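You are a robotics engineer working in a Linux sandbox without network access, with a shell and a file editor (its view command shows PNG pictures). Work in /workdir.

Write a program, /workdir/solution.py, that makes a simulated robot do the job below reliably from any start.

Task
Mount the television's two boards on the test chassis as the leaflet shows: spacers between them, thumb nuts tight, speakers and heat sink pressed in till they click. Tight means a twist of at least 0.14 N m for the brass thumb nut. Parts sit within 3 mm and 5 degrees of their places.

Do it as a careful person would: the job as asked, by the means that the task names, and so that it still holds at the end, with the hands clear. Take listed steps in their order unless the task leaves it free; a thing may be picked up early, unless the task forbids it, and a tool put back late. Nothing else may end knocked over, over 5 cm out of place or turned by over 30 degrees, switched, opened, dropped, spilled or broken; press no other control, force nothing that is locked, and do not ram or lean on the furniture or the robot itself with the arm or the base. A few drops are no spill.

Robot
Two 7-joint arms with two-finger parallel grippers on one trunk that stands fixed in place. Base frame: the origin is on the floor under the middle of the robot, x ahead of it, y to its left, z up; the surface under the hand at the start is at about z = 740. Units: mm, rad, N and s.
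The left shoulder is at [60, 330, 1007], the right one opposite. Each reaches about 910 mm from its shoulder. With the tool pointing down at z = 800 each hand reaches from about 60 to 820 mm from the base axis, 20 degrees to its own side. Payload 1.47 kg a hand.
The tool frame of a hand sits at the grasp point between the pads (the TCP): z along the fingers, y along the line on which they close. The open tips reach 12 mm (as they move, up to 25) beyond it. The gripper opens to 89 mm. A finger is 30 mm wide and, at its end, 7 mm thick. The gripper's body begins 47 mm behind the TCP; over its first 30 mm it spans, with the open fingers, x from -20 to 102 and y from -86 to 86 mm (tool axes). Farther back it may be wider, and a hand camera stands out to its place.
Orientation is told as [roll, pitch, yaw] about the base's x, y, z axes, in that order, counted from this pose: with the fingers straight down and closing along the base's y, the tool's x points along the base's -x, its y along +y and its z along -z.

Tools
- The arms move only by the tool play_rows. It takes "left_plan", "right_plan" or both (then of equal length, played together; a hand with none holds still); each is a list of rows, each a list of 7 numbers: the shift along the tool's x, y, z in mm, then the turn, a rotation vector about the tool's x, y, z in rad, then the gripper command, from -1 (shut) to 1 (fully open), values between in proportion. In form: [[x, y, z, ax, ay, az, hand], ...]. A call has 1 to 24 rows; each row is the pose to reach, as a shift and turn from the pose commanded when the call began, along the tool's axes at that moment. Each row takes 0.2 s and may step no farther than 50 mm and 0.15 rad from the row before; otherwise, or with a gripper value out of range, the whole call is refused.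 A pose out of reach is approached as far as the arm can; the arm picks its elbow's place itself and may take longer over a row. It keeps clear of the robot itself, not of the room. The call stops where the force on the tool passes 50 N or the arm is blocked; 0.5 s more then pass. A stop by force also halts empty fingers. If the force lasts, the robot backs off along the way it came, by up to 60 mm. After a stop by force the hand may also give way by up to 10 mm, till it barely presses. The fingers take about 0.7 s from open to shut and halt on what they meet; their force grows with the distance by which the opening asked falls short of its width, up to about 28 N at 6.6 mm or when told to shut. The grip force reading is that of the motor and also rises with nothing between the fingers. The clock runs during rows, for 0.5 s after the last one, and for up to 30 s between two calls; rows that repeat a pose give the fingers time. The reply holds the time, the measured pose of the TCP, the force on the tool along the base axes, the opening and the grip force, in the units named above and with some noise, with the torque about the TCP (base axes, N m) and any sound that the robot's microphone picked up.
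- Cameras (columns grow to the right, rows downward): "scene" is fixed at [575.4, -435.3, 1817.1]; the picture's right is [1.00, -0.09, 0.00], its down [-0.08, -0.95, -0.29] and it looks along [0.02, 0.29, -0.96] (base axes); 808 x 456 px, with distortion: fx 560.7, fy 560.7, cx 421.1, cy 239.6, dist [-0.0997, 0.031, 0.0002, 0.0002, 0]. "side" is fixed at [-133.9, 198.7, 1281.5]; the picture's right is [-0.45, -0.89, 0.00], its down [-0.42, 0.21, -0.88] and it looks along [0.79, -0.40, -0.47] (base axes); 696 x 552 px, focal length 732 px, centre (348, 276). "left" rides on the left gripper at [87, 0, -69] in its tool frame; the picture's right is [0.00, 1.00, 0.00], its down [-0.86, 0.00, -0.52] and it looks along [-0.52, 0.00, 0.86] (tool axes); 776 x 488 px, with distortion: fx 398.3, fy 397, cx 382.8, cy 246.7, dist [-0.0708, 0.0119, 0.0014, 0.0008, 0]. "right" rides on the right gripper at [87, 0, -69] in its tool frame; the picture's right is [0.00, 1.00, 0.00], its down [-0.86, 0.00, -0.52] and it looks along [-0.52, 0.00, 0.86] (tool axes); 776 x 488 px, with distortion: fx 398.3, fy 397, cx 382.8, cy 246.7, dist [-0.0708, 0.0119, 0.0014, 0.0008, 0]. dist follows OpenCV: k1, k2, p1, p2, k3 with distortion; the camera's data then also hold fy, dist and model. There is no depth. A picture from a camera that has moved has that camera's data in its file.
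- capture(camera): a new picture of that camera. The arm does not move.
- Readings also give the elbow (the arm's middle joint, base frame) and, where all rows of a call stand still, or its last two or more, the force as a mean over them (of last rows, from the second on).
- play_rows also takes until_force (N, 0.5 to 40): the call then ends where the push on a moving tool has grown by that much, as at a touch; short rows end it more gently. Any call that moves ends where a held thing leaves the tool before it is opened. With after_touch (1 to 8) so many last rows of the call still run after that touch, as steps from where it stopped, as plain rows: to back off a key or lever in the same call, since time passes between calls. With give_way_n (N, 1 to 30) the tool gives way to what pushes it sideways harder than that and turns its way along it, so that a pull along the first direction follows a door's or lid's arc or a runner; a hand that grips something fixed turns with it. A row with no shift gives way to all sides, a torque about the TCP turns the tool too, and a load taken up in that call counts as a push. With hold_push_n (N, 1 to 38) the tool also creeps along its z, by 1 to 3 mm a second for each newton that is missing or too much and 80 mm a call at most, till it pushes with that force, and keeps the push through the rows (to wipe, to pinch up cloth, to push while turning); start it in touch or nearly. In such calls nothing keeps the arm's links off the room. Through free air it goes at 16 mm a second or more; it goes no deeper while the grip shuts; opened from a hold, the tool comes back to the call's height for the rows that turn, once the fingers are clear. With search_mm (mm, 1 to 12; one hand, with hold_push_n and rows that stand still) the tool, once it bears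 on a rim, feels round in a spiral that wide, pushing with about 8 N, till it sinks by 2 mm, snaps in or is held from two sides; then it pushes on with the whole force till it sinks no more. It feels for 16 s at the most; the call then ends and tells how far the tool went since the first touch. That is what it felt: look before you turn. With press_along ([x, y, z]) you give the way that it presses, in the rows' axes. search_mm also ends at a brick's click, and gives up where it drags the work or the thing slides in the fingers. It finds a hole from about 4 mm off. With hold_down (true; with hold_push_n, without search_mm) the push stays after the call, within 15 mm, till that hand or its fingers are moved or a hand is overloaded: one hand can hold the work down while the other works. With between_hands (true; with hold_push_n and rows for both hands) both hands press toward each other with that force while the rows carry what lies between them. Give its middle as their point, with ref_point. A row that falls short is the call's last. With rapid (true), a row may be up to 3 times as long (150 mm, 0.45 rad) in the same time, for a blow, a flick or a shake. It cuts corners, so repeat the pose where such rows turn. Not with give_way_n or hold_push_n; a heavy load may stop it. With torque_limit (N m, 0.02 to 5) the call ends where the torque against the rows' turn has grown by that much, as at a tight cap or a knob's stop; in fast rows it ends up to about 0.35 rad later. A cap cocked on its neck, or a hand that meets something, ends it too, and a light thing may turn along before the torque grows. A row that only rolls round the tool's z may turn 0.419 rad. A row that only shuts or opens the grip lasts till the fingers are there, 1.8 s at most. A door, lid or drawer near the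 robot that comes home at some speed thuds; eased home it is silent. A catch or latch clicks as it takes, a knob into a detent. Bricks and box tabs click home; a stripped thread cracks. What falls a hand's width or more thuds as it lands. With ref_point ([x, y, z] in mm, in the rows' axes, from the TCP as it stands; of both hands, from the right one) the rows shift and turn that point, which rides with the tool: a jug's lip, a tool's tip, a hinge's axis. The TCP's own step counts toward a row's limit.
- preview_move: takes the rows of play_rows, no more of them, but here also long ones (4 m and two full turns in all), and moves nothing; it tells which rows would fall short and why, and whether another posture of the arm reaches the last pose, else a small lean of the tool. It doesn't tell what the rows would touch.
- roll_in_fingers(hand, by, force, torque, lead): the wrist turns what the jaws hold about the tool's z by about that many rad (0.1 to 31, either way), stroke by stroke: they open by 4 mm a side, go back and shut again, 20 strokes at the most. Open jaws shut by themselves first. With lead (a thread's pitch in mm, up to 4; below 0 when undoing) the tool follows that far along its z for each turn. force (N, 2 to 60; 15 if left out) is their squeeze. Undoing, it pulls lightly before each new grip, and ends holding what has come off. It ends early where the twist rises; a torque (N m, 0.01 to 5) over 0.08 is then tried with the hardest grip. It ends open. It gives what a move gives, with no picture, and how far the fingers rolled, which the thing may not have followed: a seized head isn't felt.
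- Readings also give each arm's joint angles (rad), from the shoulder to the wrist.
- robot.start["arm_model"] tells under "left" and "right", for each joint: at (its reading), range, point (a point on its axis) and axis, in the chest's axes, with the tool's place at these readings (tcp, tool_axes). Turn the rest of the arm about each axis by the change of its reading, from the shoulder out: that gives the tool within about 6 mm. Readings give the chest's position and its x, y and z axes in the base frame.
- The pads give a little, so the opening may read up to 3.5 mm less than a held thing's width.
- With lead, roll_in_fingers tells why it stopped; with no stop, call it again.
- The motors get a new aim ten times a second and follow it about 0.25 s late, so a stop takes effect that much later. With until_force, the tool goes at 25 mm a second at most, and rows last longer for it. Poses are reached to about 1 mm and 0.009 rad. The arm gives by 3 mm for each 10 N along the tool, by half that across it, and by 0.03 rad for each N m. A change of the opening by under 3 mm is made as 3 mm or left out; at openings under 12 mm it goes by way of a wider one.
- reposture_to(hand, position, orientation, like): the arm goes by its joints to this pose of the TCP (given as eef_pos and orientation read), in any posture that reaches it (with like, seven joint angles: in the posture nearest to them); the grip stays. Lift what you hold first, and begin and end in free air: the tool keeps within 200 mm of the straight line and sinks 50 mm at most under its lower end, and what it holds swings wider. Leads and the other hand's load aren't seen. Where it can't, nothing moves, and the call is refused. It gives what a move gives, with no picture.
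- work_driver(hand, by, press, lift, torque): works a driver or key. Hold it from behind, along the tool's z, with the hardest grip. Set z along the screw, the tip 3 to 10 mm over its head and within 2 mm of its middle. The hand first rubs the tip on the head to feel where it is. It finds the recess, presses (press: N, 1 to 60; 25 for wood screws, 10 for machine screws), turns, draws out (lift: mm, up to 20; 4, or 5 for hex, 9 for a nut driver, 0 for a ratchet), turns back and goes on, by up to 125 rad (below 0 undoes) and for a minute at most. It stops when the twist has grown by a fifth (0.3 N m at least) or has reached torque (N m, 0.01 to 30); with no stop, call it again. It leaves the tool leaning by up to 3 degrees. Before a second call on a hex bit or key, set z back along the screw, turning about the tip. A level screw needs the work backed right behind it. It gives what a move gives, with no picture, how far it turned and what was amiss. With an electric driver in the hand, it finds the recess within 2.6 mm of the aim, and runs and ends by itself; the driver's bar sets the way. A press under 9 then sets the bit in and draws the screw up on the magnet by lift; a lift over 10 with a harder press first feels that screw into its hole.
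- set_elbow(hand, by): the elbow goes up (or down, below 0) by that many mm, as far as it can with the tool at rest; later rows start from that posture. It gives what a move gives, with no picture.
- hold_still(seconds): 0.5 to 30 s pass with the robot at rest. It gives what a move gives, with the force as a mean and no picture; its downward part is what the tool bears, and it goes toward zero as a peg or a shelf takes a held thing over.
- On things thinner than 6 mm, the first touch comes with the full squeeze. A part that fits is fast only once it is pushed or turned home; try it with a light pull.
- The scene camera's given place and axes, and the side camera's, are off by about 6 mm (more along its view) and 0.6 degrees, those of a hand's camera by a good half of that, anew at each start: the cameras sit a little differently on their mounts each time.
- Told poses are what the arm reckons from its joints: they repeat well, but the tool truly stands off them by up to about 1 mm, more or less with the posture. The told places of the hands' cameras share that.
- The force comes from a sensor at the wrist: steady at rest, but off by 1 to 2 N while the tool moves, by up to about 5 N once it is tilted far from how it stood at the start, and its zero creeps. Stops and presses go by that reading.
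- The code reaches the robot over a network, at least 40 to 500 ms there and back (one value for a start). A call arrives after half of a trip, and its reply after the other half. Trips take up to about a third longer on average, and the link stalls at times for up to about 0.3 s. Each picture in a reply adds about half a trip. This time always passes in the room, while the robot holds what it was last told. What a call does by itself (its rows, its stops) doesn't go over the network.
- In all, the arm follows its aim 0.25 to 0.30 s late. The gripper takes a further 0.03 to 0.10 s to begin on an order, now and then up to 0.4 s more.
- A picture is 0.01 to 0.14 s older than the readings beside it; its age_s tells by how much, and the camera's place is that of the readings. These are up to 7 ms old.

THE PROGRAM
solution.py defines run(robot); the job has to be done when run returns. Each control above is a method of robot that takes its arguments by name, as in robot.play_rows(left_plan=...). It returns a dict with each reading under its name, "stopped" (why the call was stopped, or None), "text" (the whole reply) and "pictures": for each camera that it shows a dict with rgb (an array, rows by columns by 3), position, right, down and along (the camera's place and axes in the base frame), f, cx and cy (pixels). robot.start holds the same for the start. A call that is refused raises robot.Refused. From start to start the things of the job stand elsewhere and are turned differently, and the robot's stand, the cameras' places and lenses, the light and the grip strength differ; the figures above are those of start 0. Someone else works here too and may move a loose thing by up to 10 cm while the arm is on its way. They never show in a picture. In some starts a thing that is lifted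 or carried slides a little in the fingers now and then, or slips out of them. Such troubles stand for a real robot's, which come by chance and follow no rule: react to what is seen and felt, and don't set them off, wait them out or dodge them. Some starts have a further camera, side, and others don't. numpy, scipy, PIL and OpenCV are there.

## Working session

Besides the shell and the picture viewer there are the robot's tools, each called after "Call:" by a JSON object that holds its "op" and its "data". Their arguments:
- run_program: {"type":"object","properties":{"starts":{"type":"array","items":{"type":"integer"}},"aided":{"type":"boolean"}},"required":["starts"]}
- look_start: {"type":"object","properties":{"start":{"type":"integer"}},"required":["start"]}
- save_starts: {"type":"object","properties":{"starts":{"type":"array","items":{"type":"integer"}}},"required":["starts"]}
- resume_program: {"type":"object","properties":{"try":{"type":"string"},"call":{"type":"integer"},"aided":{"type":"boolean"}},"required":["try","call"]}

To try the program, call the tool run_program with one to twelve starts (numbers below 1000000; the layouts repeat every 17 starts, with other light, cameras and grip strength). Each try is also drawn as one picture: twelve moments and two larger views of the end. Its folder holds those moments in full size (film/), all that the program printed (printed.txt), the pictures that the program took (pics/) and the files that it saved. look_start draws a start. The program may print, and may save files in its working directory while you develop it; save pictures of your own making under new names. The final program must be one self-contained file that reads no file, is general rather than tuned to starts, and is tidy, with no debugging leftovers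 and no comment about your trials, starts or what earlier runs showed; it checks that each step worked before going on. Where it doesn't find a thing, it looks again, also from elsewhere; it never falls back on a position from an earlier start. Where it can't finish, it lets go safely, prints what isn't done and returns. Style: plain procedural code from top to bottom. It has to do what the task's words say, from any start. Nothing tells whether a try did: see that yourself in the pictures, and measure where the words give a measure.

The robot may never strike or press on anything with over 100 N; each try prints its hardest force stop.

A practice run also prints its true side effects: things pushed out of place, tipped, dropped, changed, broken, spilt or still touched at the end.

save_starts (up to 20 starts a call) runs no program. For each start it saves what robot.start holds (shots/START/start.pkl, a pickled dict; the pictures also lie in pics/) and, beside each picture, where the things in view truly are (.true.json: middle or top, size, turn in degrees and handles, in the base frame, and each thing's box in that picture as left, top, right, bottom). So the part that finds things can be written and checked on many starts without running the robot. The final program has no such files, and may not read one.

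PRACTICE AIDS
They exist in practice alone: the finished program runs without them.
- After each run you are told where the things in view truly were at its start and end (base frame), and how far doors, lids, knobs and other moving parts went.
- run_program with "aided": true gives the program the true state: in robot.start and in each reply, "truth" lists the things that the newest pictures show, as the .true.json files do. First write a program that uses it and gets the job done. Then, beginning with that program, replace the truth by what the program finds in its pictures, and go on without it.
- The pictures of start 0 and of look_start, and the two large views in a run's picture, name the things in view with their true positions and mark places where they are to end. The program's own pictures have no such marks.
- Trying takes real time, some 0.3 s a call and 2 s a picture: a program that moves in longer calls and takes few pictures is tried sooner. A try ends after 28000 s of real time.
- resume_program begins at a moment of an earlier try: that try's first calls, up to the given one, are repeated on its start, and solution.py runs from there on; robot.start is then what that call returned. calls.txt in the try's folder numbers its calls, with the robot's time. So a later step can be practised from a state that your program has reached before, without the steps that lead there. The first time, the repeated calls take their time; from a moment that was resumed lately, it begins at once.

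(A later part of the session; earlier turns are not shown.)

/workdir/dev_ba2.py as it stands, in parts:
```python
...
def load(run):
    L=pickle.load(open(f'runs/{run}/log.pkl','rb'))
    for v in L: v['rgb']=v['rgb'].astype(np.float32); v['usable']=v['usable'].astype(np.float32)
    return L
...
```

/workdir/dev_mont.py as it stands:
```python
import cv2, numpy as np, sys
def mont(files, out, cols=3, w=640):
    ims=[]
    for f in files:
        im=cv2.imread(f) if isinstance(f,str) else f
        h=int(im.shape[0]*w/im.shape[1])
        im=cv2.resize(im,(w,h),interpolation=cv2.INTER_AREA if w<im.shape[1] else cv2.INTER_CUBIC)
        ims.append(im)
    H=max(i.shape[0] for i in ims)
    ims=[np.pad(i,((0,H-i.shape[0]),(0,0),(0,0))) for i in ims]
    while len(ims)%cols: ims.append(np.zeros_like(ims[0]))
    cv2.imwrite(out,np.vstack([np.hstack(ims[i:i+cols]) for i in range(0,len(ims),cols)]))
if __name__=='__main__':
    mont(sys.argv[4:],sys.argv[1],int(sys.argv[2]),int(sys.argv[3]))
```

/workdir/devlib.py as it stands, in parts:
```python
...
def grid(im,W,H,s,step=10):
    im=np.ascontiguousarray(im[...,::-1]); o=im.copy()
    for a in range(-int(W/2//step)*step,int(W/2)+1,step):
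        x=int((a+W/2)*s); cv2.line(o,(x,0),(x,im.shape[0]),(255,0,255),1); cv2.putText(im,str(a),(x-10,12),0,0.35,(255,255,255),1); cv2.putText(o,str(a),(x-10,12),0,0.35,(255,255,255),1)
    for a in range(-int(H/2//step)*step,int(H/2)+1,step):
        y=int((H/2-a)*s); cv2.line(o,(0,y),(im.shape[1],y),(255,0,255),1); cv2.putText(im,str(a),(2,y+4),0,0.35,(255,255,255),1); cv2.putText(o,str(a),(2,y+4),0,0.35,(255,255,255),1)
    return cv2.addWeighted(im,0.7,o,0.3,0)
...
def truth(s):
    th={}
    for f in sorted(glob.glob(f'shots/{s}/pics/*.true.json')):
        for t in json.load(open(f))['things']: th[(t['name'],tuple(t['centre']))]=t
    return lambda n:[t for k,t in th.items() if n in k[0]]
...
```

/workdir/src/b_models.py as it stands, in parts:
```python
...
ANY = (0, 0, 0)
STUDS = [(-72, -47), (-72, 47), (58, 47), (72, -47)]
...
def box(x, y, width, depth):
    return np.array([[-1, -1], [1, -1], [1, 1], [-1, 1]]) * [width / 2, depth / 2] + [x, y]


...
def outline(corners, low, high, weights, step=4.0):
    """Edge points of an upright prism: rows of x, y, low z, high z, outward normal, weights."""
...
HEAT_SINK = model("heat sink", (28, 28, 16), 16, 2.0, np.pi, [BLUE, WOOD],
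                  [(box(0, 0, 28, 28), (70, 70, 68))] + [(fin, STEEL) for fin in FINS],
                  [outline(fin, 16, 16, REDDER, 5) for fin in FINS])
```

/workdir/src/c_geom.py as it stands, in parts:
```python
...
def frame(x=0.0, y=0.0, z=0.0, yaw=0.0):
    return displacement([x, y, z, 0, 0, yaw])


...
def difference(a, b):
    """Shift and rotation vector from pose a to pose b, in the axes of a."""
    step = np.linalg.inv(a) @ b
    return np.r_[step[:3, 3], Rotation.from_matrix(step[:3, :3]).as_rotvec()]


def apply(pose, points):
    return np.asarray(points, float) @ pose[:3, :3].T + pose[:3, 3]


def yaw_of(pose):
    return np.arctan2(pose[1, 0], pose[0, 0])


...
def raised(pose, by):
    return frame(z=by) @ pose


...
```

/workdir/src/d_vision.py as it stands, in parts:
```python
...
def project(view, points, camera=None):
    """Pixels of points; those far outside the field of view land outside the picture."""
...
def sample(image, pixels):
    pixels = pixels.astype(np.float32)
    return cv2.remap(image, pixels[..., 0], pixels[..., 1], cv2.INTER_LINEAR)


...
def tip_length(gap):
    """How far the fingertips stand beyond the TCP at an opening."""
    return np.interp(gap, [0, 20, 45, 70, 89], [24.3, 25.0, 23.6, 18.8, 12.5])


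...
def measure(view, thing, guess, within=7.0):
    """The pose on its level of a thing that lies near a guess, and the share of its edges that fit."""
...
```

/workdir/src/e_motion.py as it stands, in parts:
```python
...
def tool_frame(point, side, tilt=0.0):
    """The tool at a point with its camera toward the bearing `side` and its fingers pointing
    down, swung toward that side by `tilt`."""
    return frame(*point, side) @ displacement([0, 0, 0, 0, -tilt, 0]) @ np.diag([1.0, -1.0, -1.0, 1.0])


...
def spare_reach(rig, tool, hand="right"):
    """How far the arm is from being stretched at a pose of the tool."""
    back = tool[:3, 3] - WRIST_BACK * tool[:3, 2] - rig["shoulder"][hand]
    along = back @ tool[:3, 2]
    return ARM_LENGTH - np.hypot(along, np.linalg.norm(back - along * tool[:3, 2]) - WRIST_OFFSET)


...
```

```bash
cd /workdir; head -40 runs/019_start12/printed.txt | cut -c1-400; python3 - <<'EOF'
from dev_ba2 import *
from dev_mont import mont
L=load('019_start12')
print([v['tag'] for v in L])
mont([L[i]['rgb'][...,::-1].astype(np.uint8) for i in (2,6,10,13,14,15)],'v/a.png',2,800)
EOF
```

```text
thumb nut 0.9880952380952381 [-0.78 -0.28  0.    0.    0.    0.  ]
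  [28.5] shut [408.3, 78.0, 777.0] [0.1, -0.1, 0.3] [0.02, 0.01, 0.01] 19.5 [] []
  shut 1.0 [ 0.08 -0.06  0.    0.    0.    0.  ]
[-1.12  0.94 29.07]
  held 0.98 57 [-0.   -0.   -0.01] [0. 0. 0.]
[-1.13  0.94 29.08]
chassis [ 481.17 -162.68  740.01] 0.979757085020243 242
  align 0 [-0.04  0.37 -1.  ] [ 4.48 -4.64 -0.33]
  [37.6] touch [435.8, -88.6, 831.7] [0.2, -0.1, 0.1] [0.01, -0.01, 0.0] 19.5 ['stopped in row 4 (right hand): TOUCH'] []
True [1.56 1.77 0.6 ]
      true brass thumb nut [436.0, -88.0, 809.0] -91.0 0 [802.0, 815.0]
  [43.5] search [433.4, -90.6, 821.0] [0.2, -0.6, 0.5] [0.12, -0.04, 0.02] 19.5 ['the right tool went since the first touch: [-2.4, -2.1, -10.7]', 'stopped in row 3 (right hand): it sank and bears again, or is held from two sides; the commanded pose is now the measured one'] ['the right tool went since the first touch']
[ -0.98  -0.46 -10.09]
      true brass thumb nut [434.0, -91.0, 798.0] -91.0 0 [792.0, 805.0]
      true steel test chassis [481.0, -162.0, 771.0] -90.0 0 [740.0, 802.0]
      true brass thumb nut [434.0, -91.0, 798.0] -91.0 0 [792.0, 805.0]
spacer 1.0 [-0.84 -0.26  0.    0.    0.    0.  ]
  [56.3] shut [456.8, 30.7, 784.8] [0.0, 0.0, 0.2] [0.0, -0.01, 0.01] 12.8 [] []
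  shut 0.9166666666666666 [-0.15 -0.48  0.    0.    0.    0.  ]
[-0.55  0.95 36.85]
  held 0.81 29 [-0. -0.  0.] [0. 0. 0.]
[-0.55  0.95 36.84]
chassis [ 480.88 -162.45  739.83] 0.9709302325581395 334
  align 0 [0.08 0.2  0.43] [10.54  4.77  0.11]
  [65.4] touch [525.6, -87.4, 839.1] [-0.1, -0.1, 0.2] [0.0, -0.03, 0.01] 12.8 ['stopped in row 5 (right hand): TOUCH'] []
True [-2.01  1.83  0.43]
      true white nylon spacer [460.0, 123.0, 761.0] -91.0 0 [748.0, 774.0]
      true white nylon spacer [526.0, -87.0, 815.0] -91.0 1 [802.0, 828.0]
      true white nylon spacer [410.0, 124.0, 761.0] -91.0 0 [748.0, 774.0]
      true white nylon spacer [408.0, 32.0, 761.0] -91.0 0 [748.0, 774.0]
  [74.8] search [526.6, -89.7, 794.1] [-0.1, -0.2, 0.5] [0.01, 0.0, 0.01] 12.8 ['the right tool went since the first touch: [0.5, -2.2, -45.4]', 'stopped in row 3 (right hand): it sank and bears again, or is held from two sides; the commanded pose is now the measured one'] ['the right tool went since the first touch']
[ -1.01  -0.74 -44.57]
      true white nylon spacer [460.0, 123.0, 761.0] -91.0 0 [748.0, 774.0]
      true white nylon spacer [528.0, -90.0, 770.0] -91.0 0 [757.0, 783.0]
      true white nylon spacer [410.0, 124.0, 761.0] -91.0 0 [748.0, 774.0]
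      true white nylon spacer [408.0, 32.0, 761.0] -91.0 0 [748.0, 774.0]
      true steel test chassis [481.0, -162.0, 771.0] -90.0 0 [740.0, 802.0]
      true white nylon spacer [460.0, 123.0, 761.0] -91.0 0 [748.0, 774.0]
      true white nylon spacer [528.0, -90.0, 770.0] -91.0 0 [757.0, 783.0]
      true white nylon spacer [410.0, 124.0, 761.0] -91.0 0 [748.0, 774.0]
['hover thumb nut', 'shut thumb nut', 'held thumb nut', 'searched', 'hover spacer', 'shut spacer', 'held spacer', 'searched', 'hover speaker', 'shut speaker', 'held speaker', 'searched', 'hover heat sink', 'shut heat sink', 'held heat sink', 'end']
```

View /workdir/v/a.png

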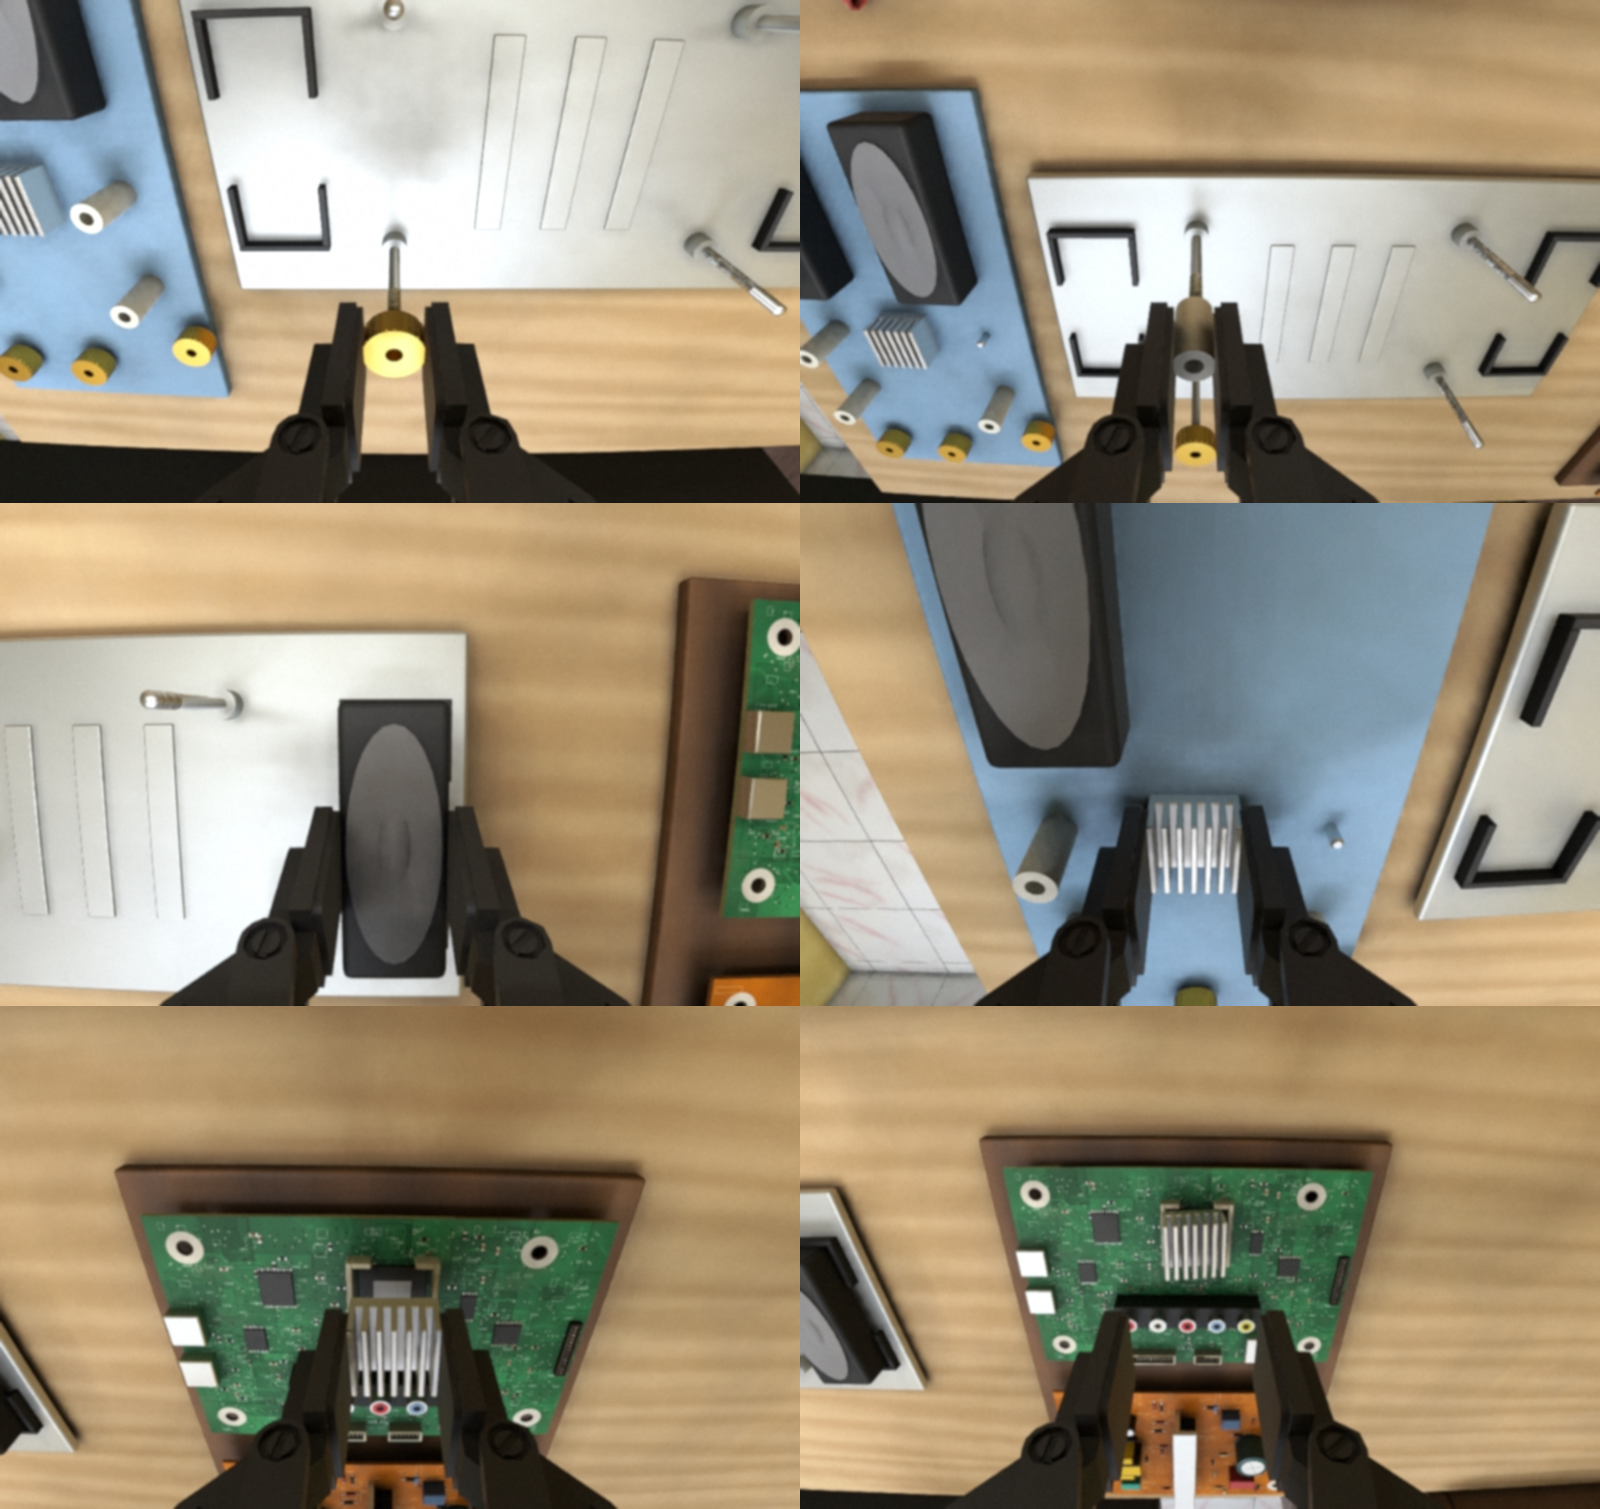

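```bash
cd /workdir
python3 - <<'EOF'
from dev_ba2 import *
from dev_mont import mont
L=load('019_start12')
ims=[]
for i in (12,13):
    v=L[i]; P,q=measure(v,HEAT_SINK,frame(459,77,748,np.radians(-91)))
    s=12; xs=np.arange(-20*s,20*s)/s
    g=np.dstack([*np.meshgrid(xs,-xs),np.full((len(xs),len(xs)),16)])
    ims.append(devlib.grid(sample(v['rgb'],project(v,apply(P,g))).astype(np.uint8),40,40,s,5))
mont(ims,'v/a.png',2,600)
import json
for s in range(17):
    T=devlib.truth(s); st=pickle.load(open(f'shots/{s}/start.pkl','rb'))
    tp=lambda t:frame(*t['centre'][:2],t['foot_top_z'][0],np.radians(t['yaw']))
    o,g,r=T('orange'),T('green t'),T('rest')
    d=lambda a,b: (difference(tp(a[0]),tp(b[0]))[[0,1,5]]*[1,1,57.3]).round().tolist() if a and b else None
    print(s,st['chest position'],list(st['pictures']),np.round(st['pictures']['scene']['position']).tolist(),d(r,o),d(r,g),d(o,g),np.round(st['left_eef_pos']).tolist(),np.round(st['right_eef_pos']).tolist())
EOF
```

```text
0 [-0.1, 0.1, 1007.2] ['scene', 'right', 'left', 'side'] [575.0, -435.0, 1817.0] None None [1.0, 147.0, -0.0] [434.0, 161.0, 1042.0] [539.0, -292.0, 1017.0]
1 [0.0, -0.1, 1006.9] ['scene', 'right', 'left', 'side'] [575.0, -354.0, 1812.0] None None [-1.0, 146.0, 0.0] [436.0, 308.0, 1014.0] [378.0, -104.0, 1085.0]
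2 [-0.0, 0.0, 1006.9] ['scene', 'right', 'left', 'side'] [677.0, -861.0, 1467.0] None None [-1.0, 146.0, 0.0] [459.0, 294.0, 1041.0] [455.0, -86.0, 1002.0]
3 [0.1, -0.1, 1006.9] ['scene', 'right', 'left', 'side'] [494.0, -329.0, 1825.0] None None [-2.0, 146.0, 0.0] [468.0, 438.0, 992.0] [389.0, -46.0, 1074.0]
4 [0.0, 0.1, 1006.9] ['scene', 'right', 'left', 'side'] [-48.0, 258.0, 1465.0] None None [0.0, 146.0, 0.0] [388.0, 253.0, 1087.0] [460.0, -46.0, 988.0]
5 [-0.0, 0.1, 1007.2] ['scene', 'right', 'left', 'side'] [947.0, -882.0, 1154.0] None None [1.0, 147.0, 0.0] [360.0, 290.0, 1086.0] [462.0, -37.0, 996.0]
6 [-0.1, -0.1, 1007.0] ['scene', 'right', 'left', 'side'] [-217.0, 217.0, 1098.0] None None [0.0, 146.0, -0.0] [404.0, 226.0, 1083.0] [436.0, -156.0, 1037.0]
7 [0.1, -0.0, 1007.0] ['scene', 'right', 'left', 'side'] [551.0, -868.0, 1453.0] None None [-0.0, 146.0, 0.0] [433.0, 313.0, 1012.0] [459.0, -62.0, 1035.0]
8 [-0.0, -0.2, 1006.8] ['scene', 'right', 'left', 'side'] [592.0, 26.0, 1845.0] None None [-1.0, 146.0, -0.0] [356.0, 295.0, 1068.0] [391.0, -26.0, 1076.0]
9 [-0.1, 0.0, 1007.2] ['scene', 'right', 'left', 'side'] [629.0, -827.0, 1518.0] None None [1.0, 146.0, -0.0] [373.0, 273.0, 1088.0] [483.0, -105.0, 1011.0]
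10 [-0.0, -0.0, 1007.0] ['scene', 'right', 'left', 'side'] [288.0, 70.0, 1772.0] None None [-0.0, 146.0, -0.0] [400.0, 233.0, 1055.0] [453.0, -91.0, 1036.0]
11 [0.0, -0.1, 1007.3] ['scene', 'right', 'left', 'side'] [8.0, 73.0, 1690.0] None None [1.0, 146.0, 0.0] [472.0, 423.0, 1088.0] [461.0, -37.0, 1021.0]
12 [0.0, -0.1, 1006.8] ['scene', 'right', 'left', 'side'] [190.0, -296.0, 1821.0] None None [-1.0, 146.0, 0.0] [434.0, 242.0, 1058.0] [428.0, -174.0, 1057.0]
13 [-0.1, -0.1, 1007.1] ['scene', 'right', 'left', 'side'] [721.0, -904.0, 1274.0] None None [-1.0, 146.0, 0.0] [379.0, 265.0, 1082.0] [450.0, -108.0, 1054.0]
14 [0.1, -0.1, 1006.9] ['scene', 'right', 'left', 'side'] [492.0, -281.0, 1841.0] None None [1.0, 146.0, 0.0] [402.0, 229.0, 1081.0] [377.0, -106.0, 1087.0]
15 [0.0, -0.1, 1007.0] ['scene', 'right', 'left', 'side'] [-372.0, 221.0, 1658.0] None None [-1.0, 146.0, 0.0] [415.0, 205.0, 1047.0] [484.0, -232.0, 999.0]
16 [-0.1, -0.0, 1007.0] ['scene', 'right', 'left', 'side'] [381.0, -393.0, 1789.0] None None [-1.0, 146.0, 0.0] [431.0, 168.0, 1033.0] [564.0, -204.0, 981.0]
```

View /workdir/v/a.png

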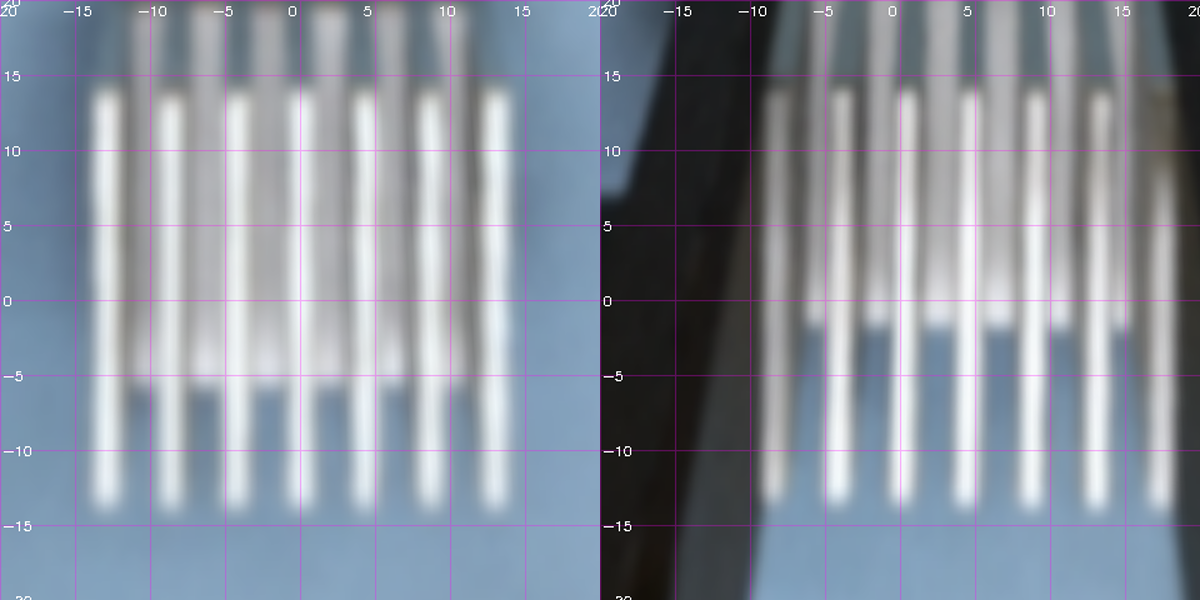

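```bash
cd /workdir; cat > dev_t3.py <<'EOF'
import pickle,glob
exec(''.join(open(f).read() for f in sorted(glob.glob('src/[a-e]_*.py'))))
import devlib
np.set_printoptions(precision=0,suppress=True,linewidth=200)
rig=dict(shoulder=dict(right=np.array([60,-330,1007.])))
tp=lambda t:frame(*t['centre'][:2],t['foot_top_z'][0],np.radians(t['yaw']))
def gp(P,xy,low,side,tilt,gap): return tool_frame(apply(P,[*xy,low+15*np.sin(tilt)]),yaw_of(P)+side,tilt)@frame(z=-tip_length(gap))
def tilt(P,xy,low,side,gap):
    for t in np.arange(0,1.4,.05):
        G=gp(P,xy,low,side,t,gap)
        if min(spare_reach(rig,G),spare_reach(rig,raised(G,865-G[2,3])))>10: return round(np.degrees(t))
def rect(P,w,d): return apply(P,np.c_[outline(box(0,0,w,d),0,0,ANY,2)[:,:2],np.zeros(len(outline(box(0,0,w,d),0,0,ANY,2)))])[:,:2]
def gap(P,wd,Q,wd2):
    l=apply(np.linalg.inv(Q),np.c_[rect(P,*wd),np.zeros(len(rect(P,*wd)))])[:,:2]; e=np.abs(l)-np.array(wd2)/2
    return np.min(np.linalg.norm(np.maximum(e,0),axis=1)+np.minimum(e.max(1),0))
for s in range(17):
    T=devlib.truth(s); C=tp(T('chassis')[0]); O=tp(T('orange')[0]); G=tp(T('green t')[0]); B=tp(T('pegged')[0]); R=O@frame(0,73,-20)
    yaw=(yaw_of(O)+yaw_of(B))/2; way=np.array([np.sin(yaw),-np.cos(yaw)])
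    for pull in range(0,200,5):
        C2=frame(*(pull*way))@C
        if all(spare_reach(rig,tool_frame(apply(C2,[*xy,125]),0))>10 for xy in STUDS): break
    for p2 in range(0,200,5):
        if tilt(G@frame(0,-p2),(-10,-16),5,0,14)<=35: break
    R2=R@frame(0,-p2)
    cl=[min(gap(frame(*(k*way))@C,(300,150),Q,wd) for k in np.linspace(0,pull,8)) for Q,wd in ((B,(140,270)),(R,(200,290)),(R2,(200,290)))]
    front=lambda P,w,d:np.max(rect(P,w,d)@way)
    print(s,'yaw C,R,B',[round(np.degrees(yaw_of(x))) for x in (C,R,B)],'tilt seat',tilt(C@frame(122,0,9),(0,0),7,np.pi/2,34),'spk',[tilt(tp(t),(0,0),7,np.pi/2,34) for t in T('speaker')],'orange',tilt(O,(0,0),5,np.pi/2,15),tilt(raised(C,17),(0,0),5,np.pi/2,15),'rib',tilt(R,(-42,-93),10,np.pi/2,10),'green@C',tilt(raised(C,45),(-10,-16),5,0,14),'pull',pull,p2,'clear',np.array(cl),'front C2-R,B',round(front(C2,300,150)-front(R,200,290)),round(front(C2,300,150)-front(B,140,270)))
EOF
python3 dev_t3.py
```

```text
Traceback (most recent call last):
  File "/workdir/dev_t3.py", line 23, in <module>
    if tilt(G@frame(0,-p2),(-10,-16),5,0,14)<=35: break
       ^^^^^^^^^^^^^^^^^^^^^^^^^^^^^^^^^^^^^^^^^
TypeError: '<=' not supported between instances of 'NoneType' and 'int'
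```

```bash
cd /workdir; sed -i 's/>10: return round(np.degrees(t))/>10: return round(np.degrees(t))\n    return 99/' dev_t3.py; python3 dev_t3.py
```

```text
0 yaw C,R,B [-45, -50, -49] tilt seat 6 spk [0, 0] orange 17 0 rib 3 green@C 0 pull 25 65 clear [29. 29. 29.] front C2-R,B -36 -85
1 yaw C,R,B [-39, -43, -47] tilt seat 14 spk [0, 0] orange 11 0 rib 0 green@C 0 pull 70 30 clear [15. 57. 57.] front C2-R,B -66 -74
2 yaw C,R,B [-47, -51, -48] tilt seat 14 spk [0, 0] orange 9 3 rib 0 green@C 0 pull 75 60 clear [39. 39. 39.] front C2-R,B -43 -99
3 yaw C,R,B [-48, -44, -42] tilt seat 9 spk [6, 6] orange 9 0 rib 0 green@C 0 pull 60 45 clear [33. 67. 67.] front C2-R,B -70 -20
4 yaw C,R,B [-58, -39, -45] tilt seat 3 spk [0, 0] orange 14 0 rib 0 green@C 0 pull 40 20 clear [22. 47. 47.] front C2-R,B -80 -26
5 yaw C,R,B [-45, -42, -46] tilt seat 20 spk [6, 3] orange 17 11 rib 6 green@C 20 pull 115 80 clear [37. 16. 19.] front C2-R,B -18 -20
6 yaw C,R,B [-40, -41, -45] tilt seat 20 spk [0, 0] orange 20 3 rib 3 green@C 0 pull 95 40 clear [41. 25. 25.] front C2-R,B -58 -16
7 yaw C,R,B [-56, -37, -45] tilt seat 0 spk [0, 0] orange 17 0 rib 0 green@C 0 pull 15 20 clear [30. 45. 45.] front C2-R,B -82 -22
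8 yaw C,R,B [-39, -46, -47] tilt seat 11 spk [11, 9] orange 14 0 rib 3 green@C 0 pull 65 85 clear [17. 43. 43.] front C2-R,B 6 -9
9 yaw C,R,B [-44, -32, -43] tilt seat 11 spk [0, 0] orange 20 0 rib 0 green@C 0 pull 75 0 clear [24. 46. 46.] front C2-R,B -115 -38
10 yaw C,R,B [-44, -49, -45] tilt seat 14 spk [0, 0] orange 14 0 rib 3 green@C 0 pull 75 60 clear [24. 63. 63.] front C2-R,B -62 -52
11 yaw C,R,B [-44, -42, -43] tilt seat 14 spk [6, 6] orange 20 3 rib 6 green@C 0 pull 75 65 clear [41. 61. 61.] front C2-R,B -59 1
12 yaw C,R,B [-90, -91, -91] tilt seat 0 spk [0, 0] orange 0 0 rib 0 green@C 0 pull 0 0 clear [18. 83. 83.] front C2-R,B -109 -85
13 yaw C,R,B [-40, -39, -45] tilt seat 17 spk [9, 6] orange 20 6 rib 6 green@C 0 pull 90 60 clear [23. 57. 58.] front C2-R,B -58 1
14 yaw C,R,B [-47, -43, -48] tilt seat 14 spk [0, 0] orange 23 3 rib 9 green@C 0 pull 85 70 clear [21. 48. 51.] front C2-R,B -48 -70
15 yaw C,R,B [-47, -42, -48] tilt seat 6 spk [0, 0] orange 37 0 rib 14 green@C 0 pull 25 65 clear [39. 44. 45.] front C2-R,B -62 -59
16 yaw C,R,B [-48, -42, -46] tilt seat 11 spk [0, 0] orange 32 0 rib 11 green@C 0 pull 60 60 clear [37. 31. 32.] front C2-R,B -56 -50
```

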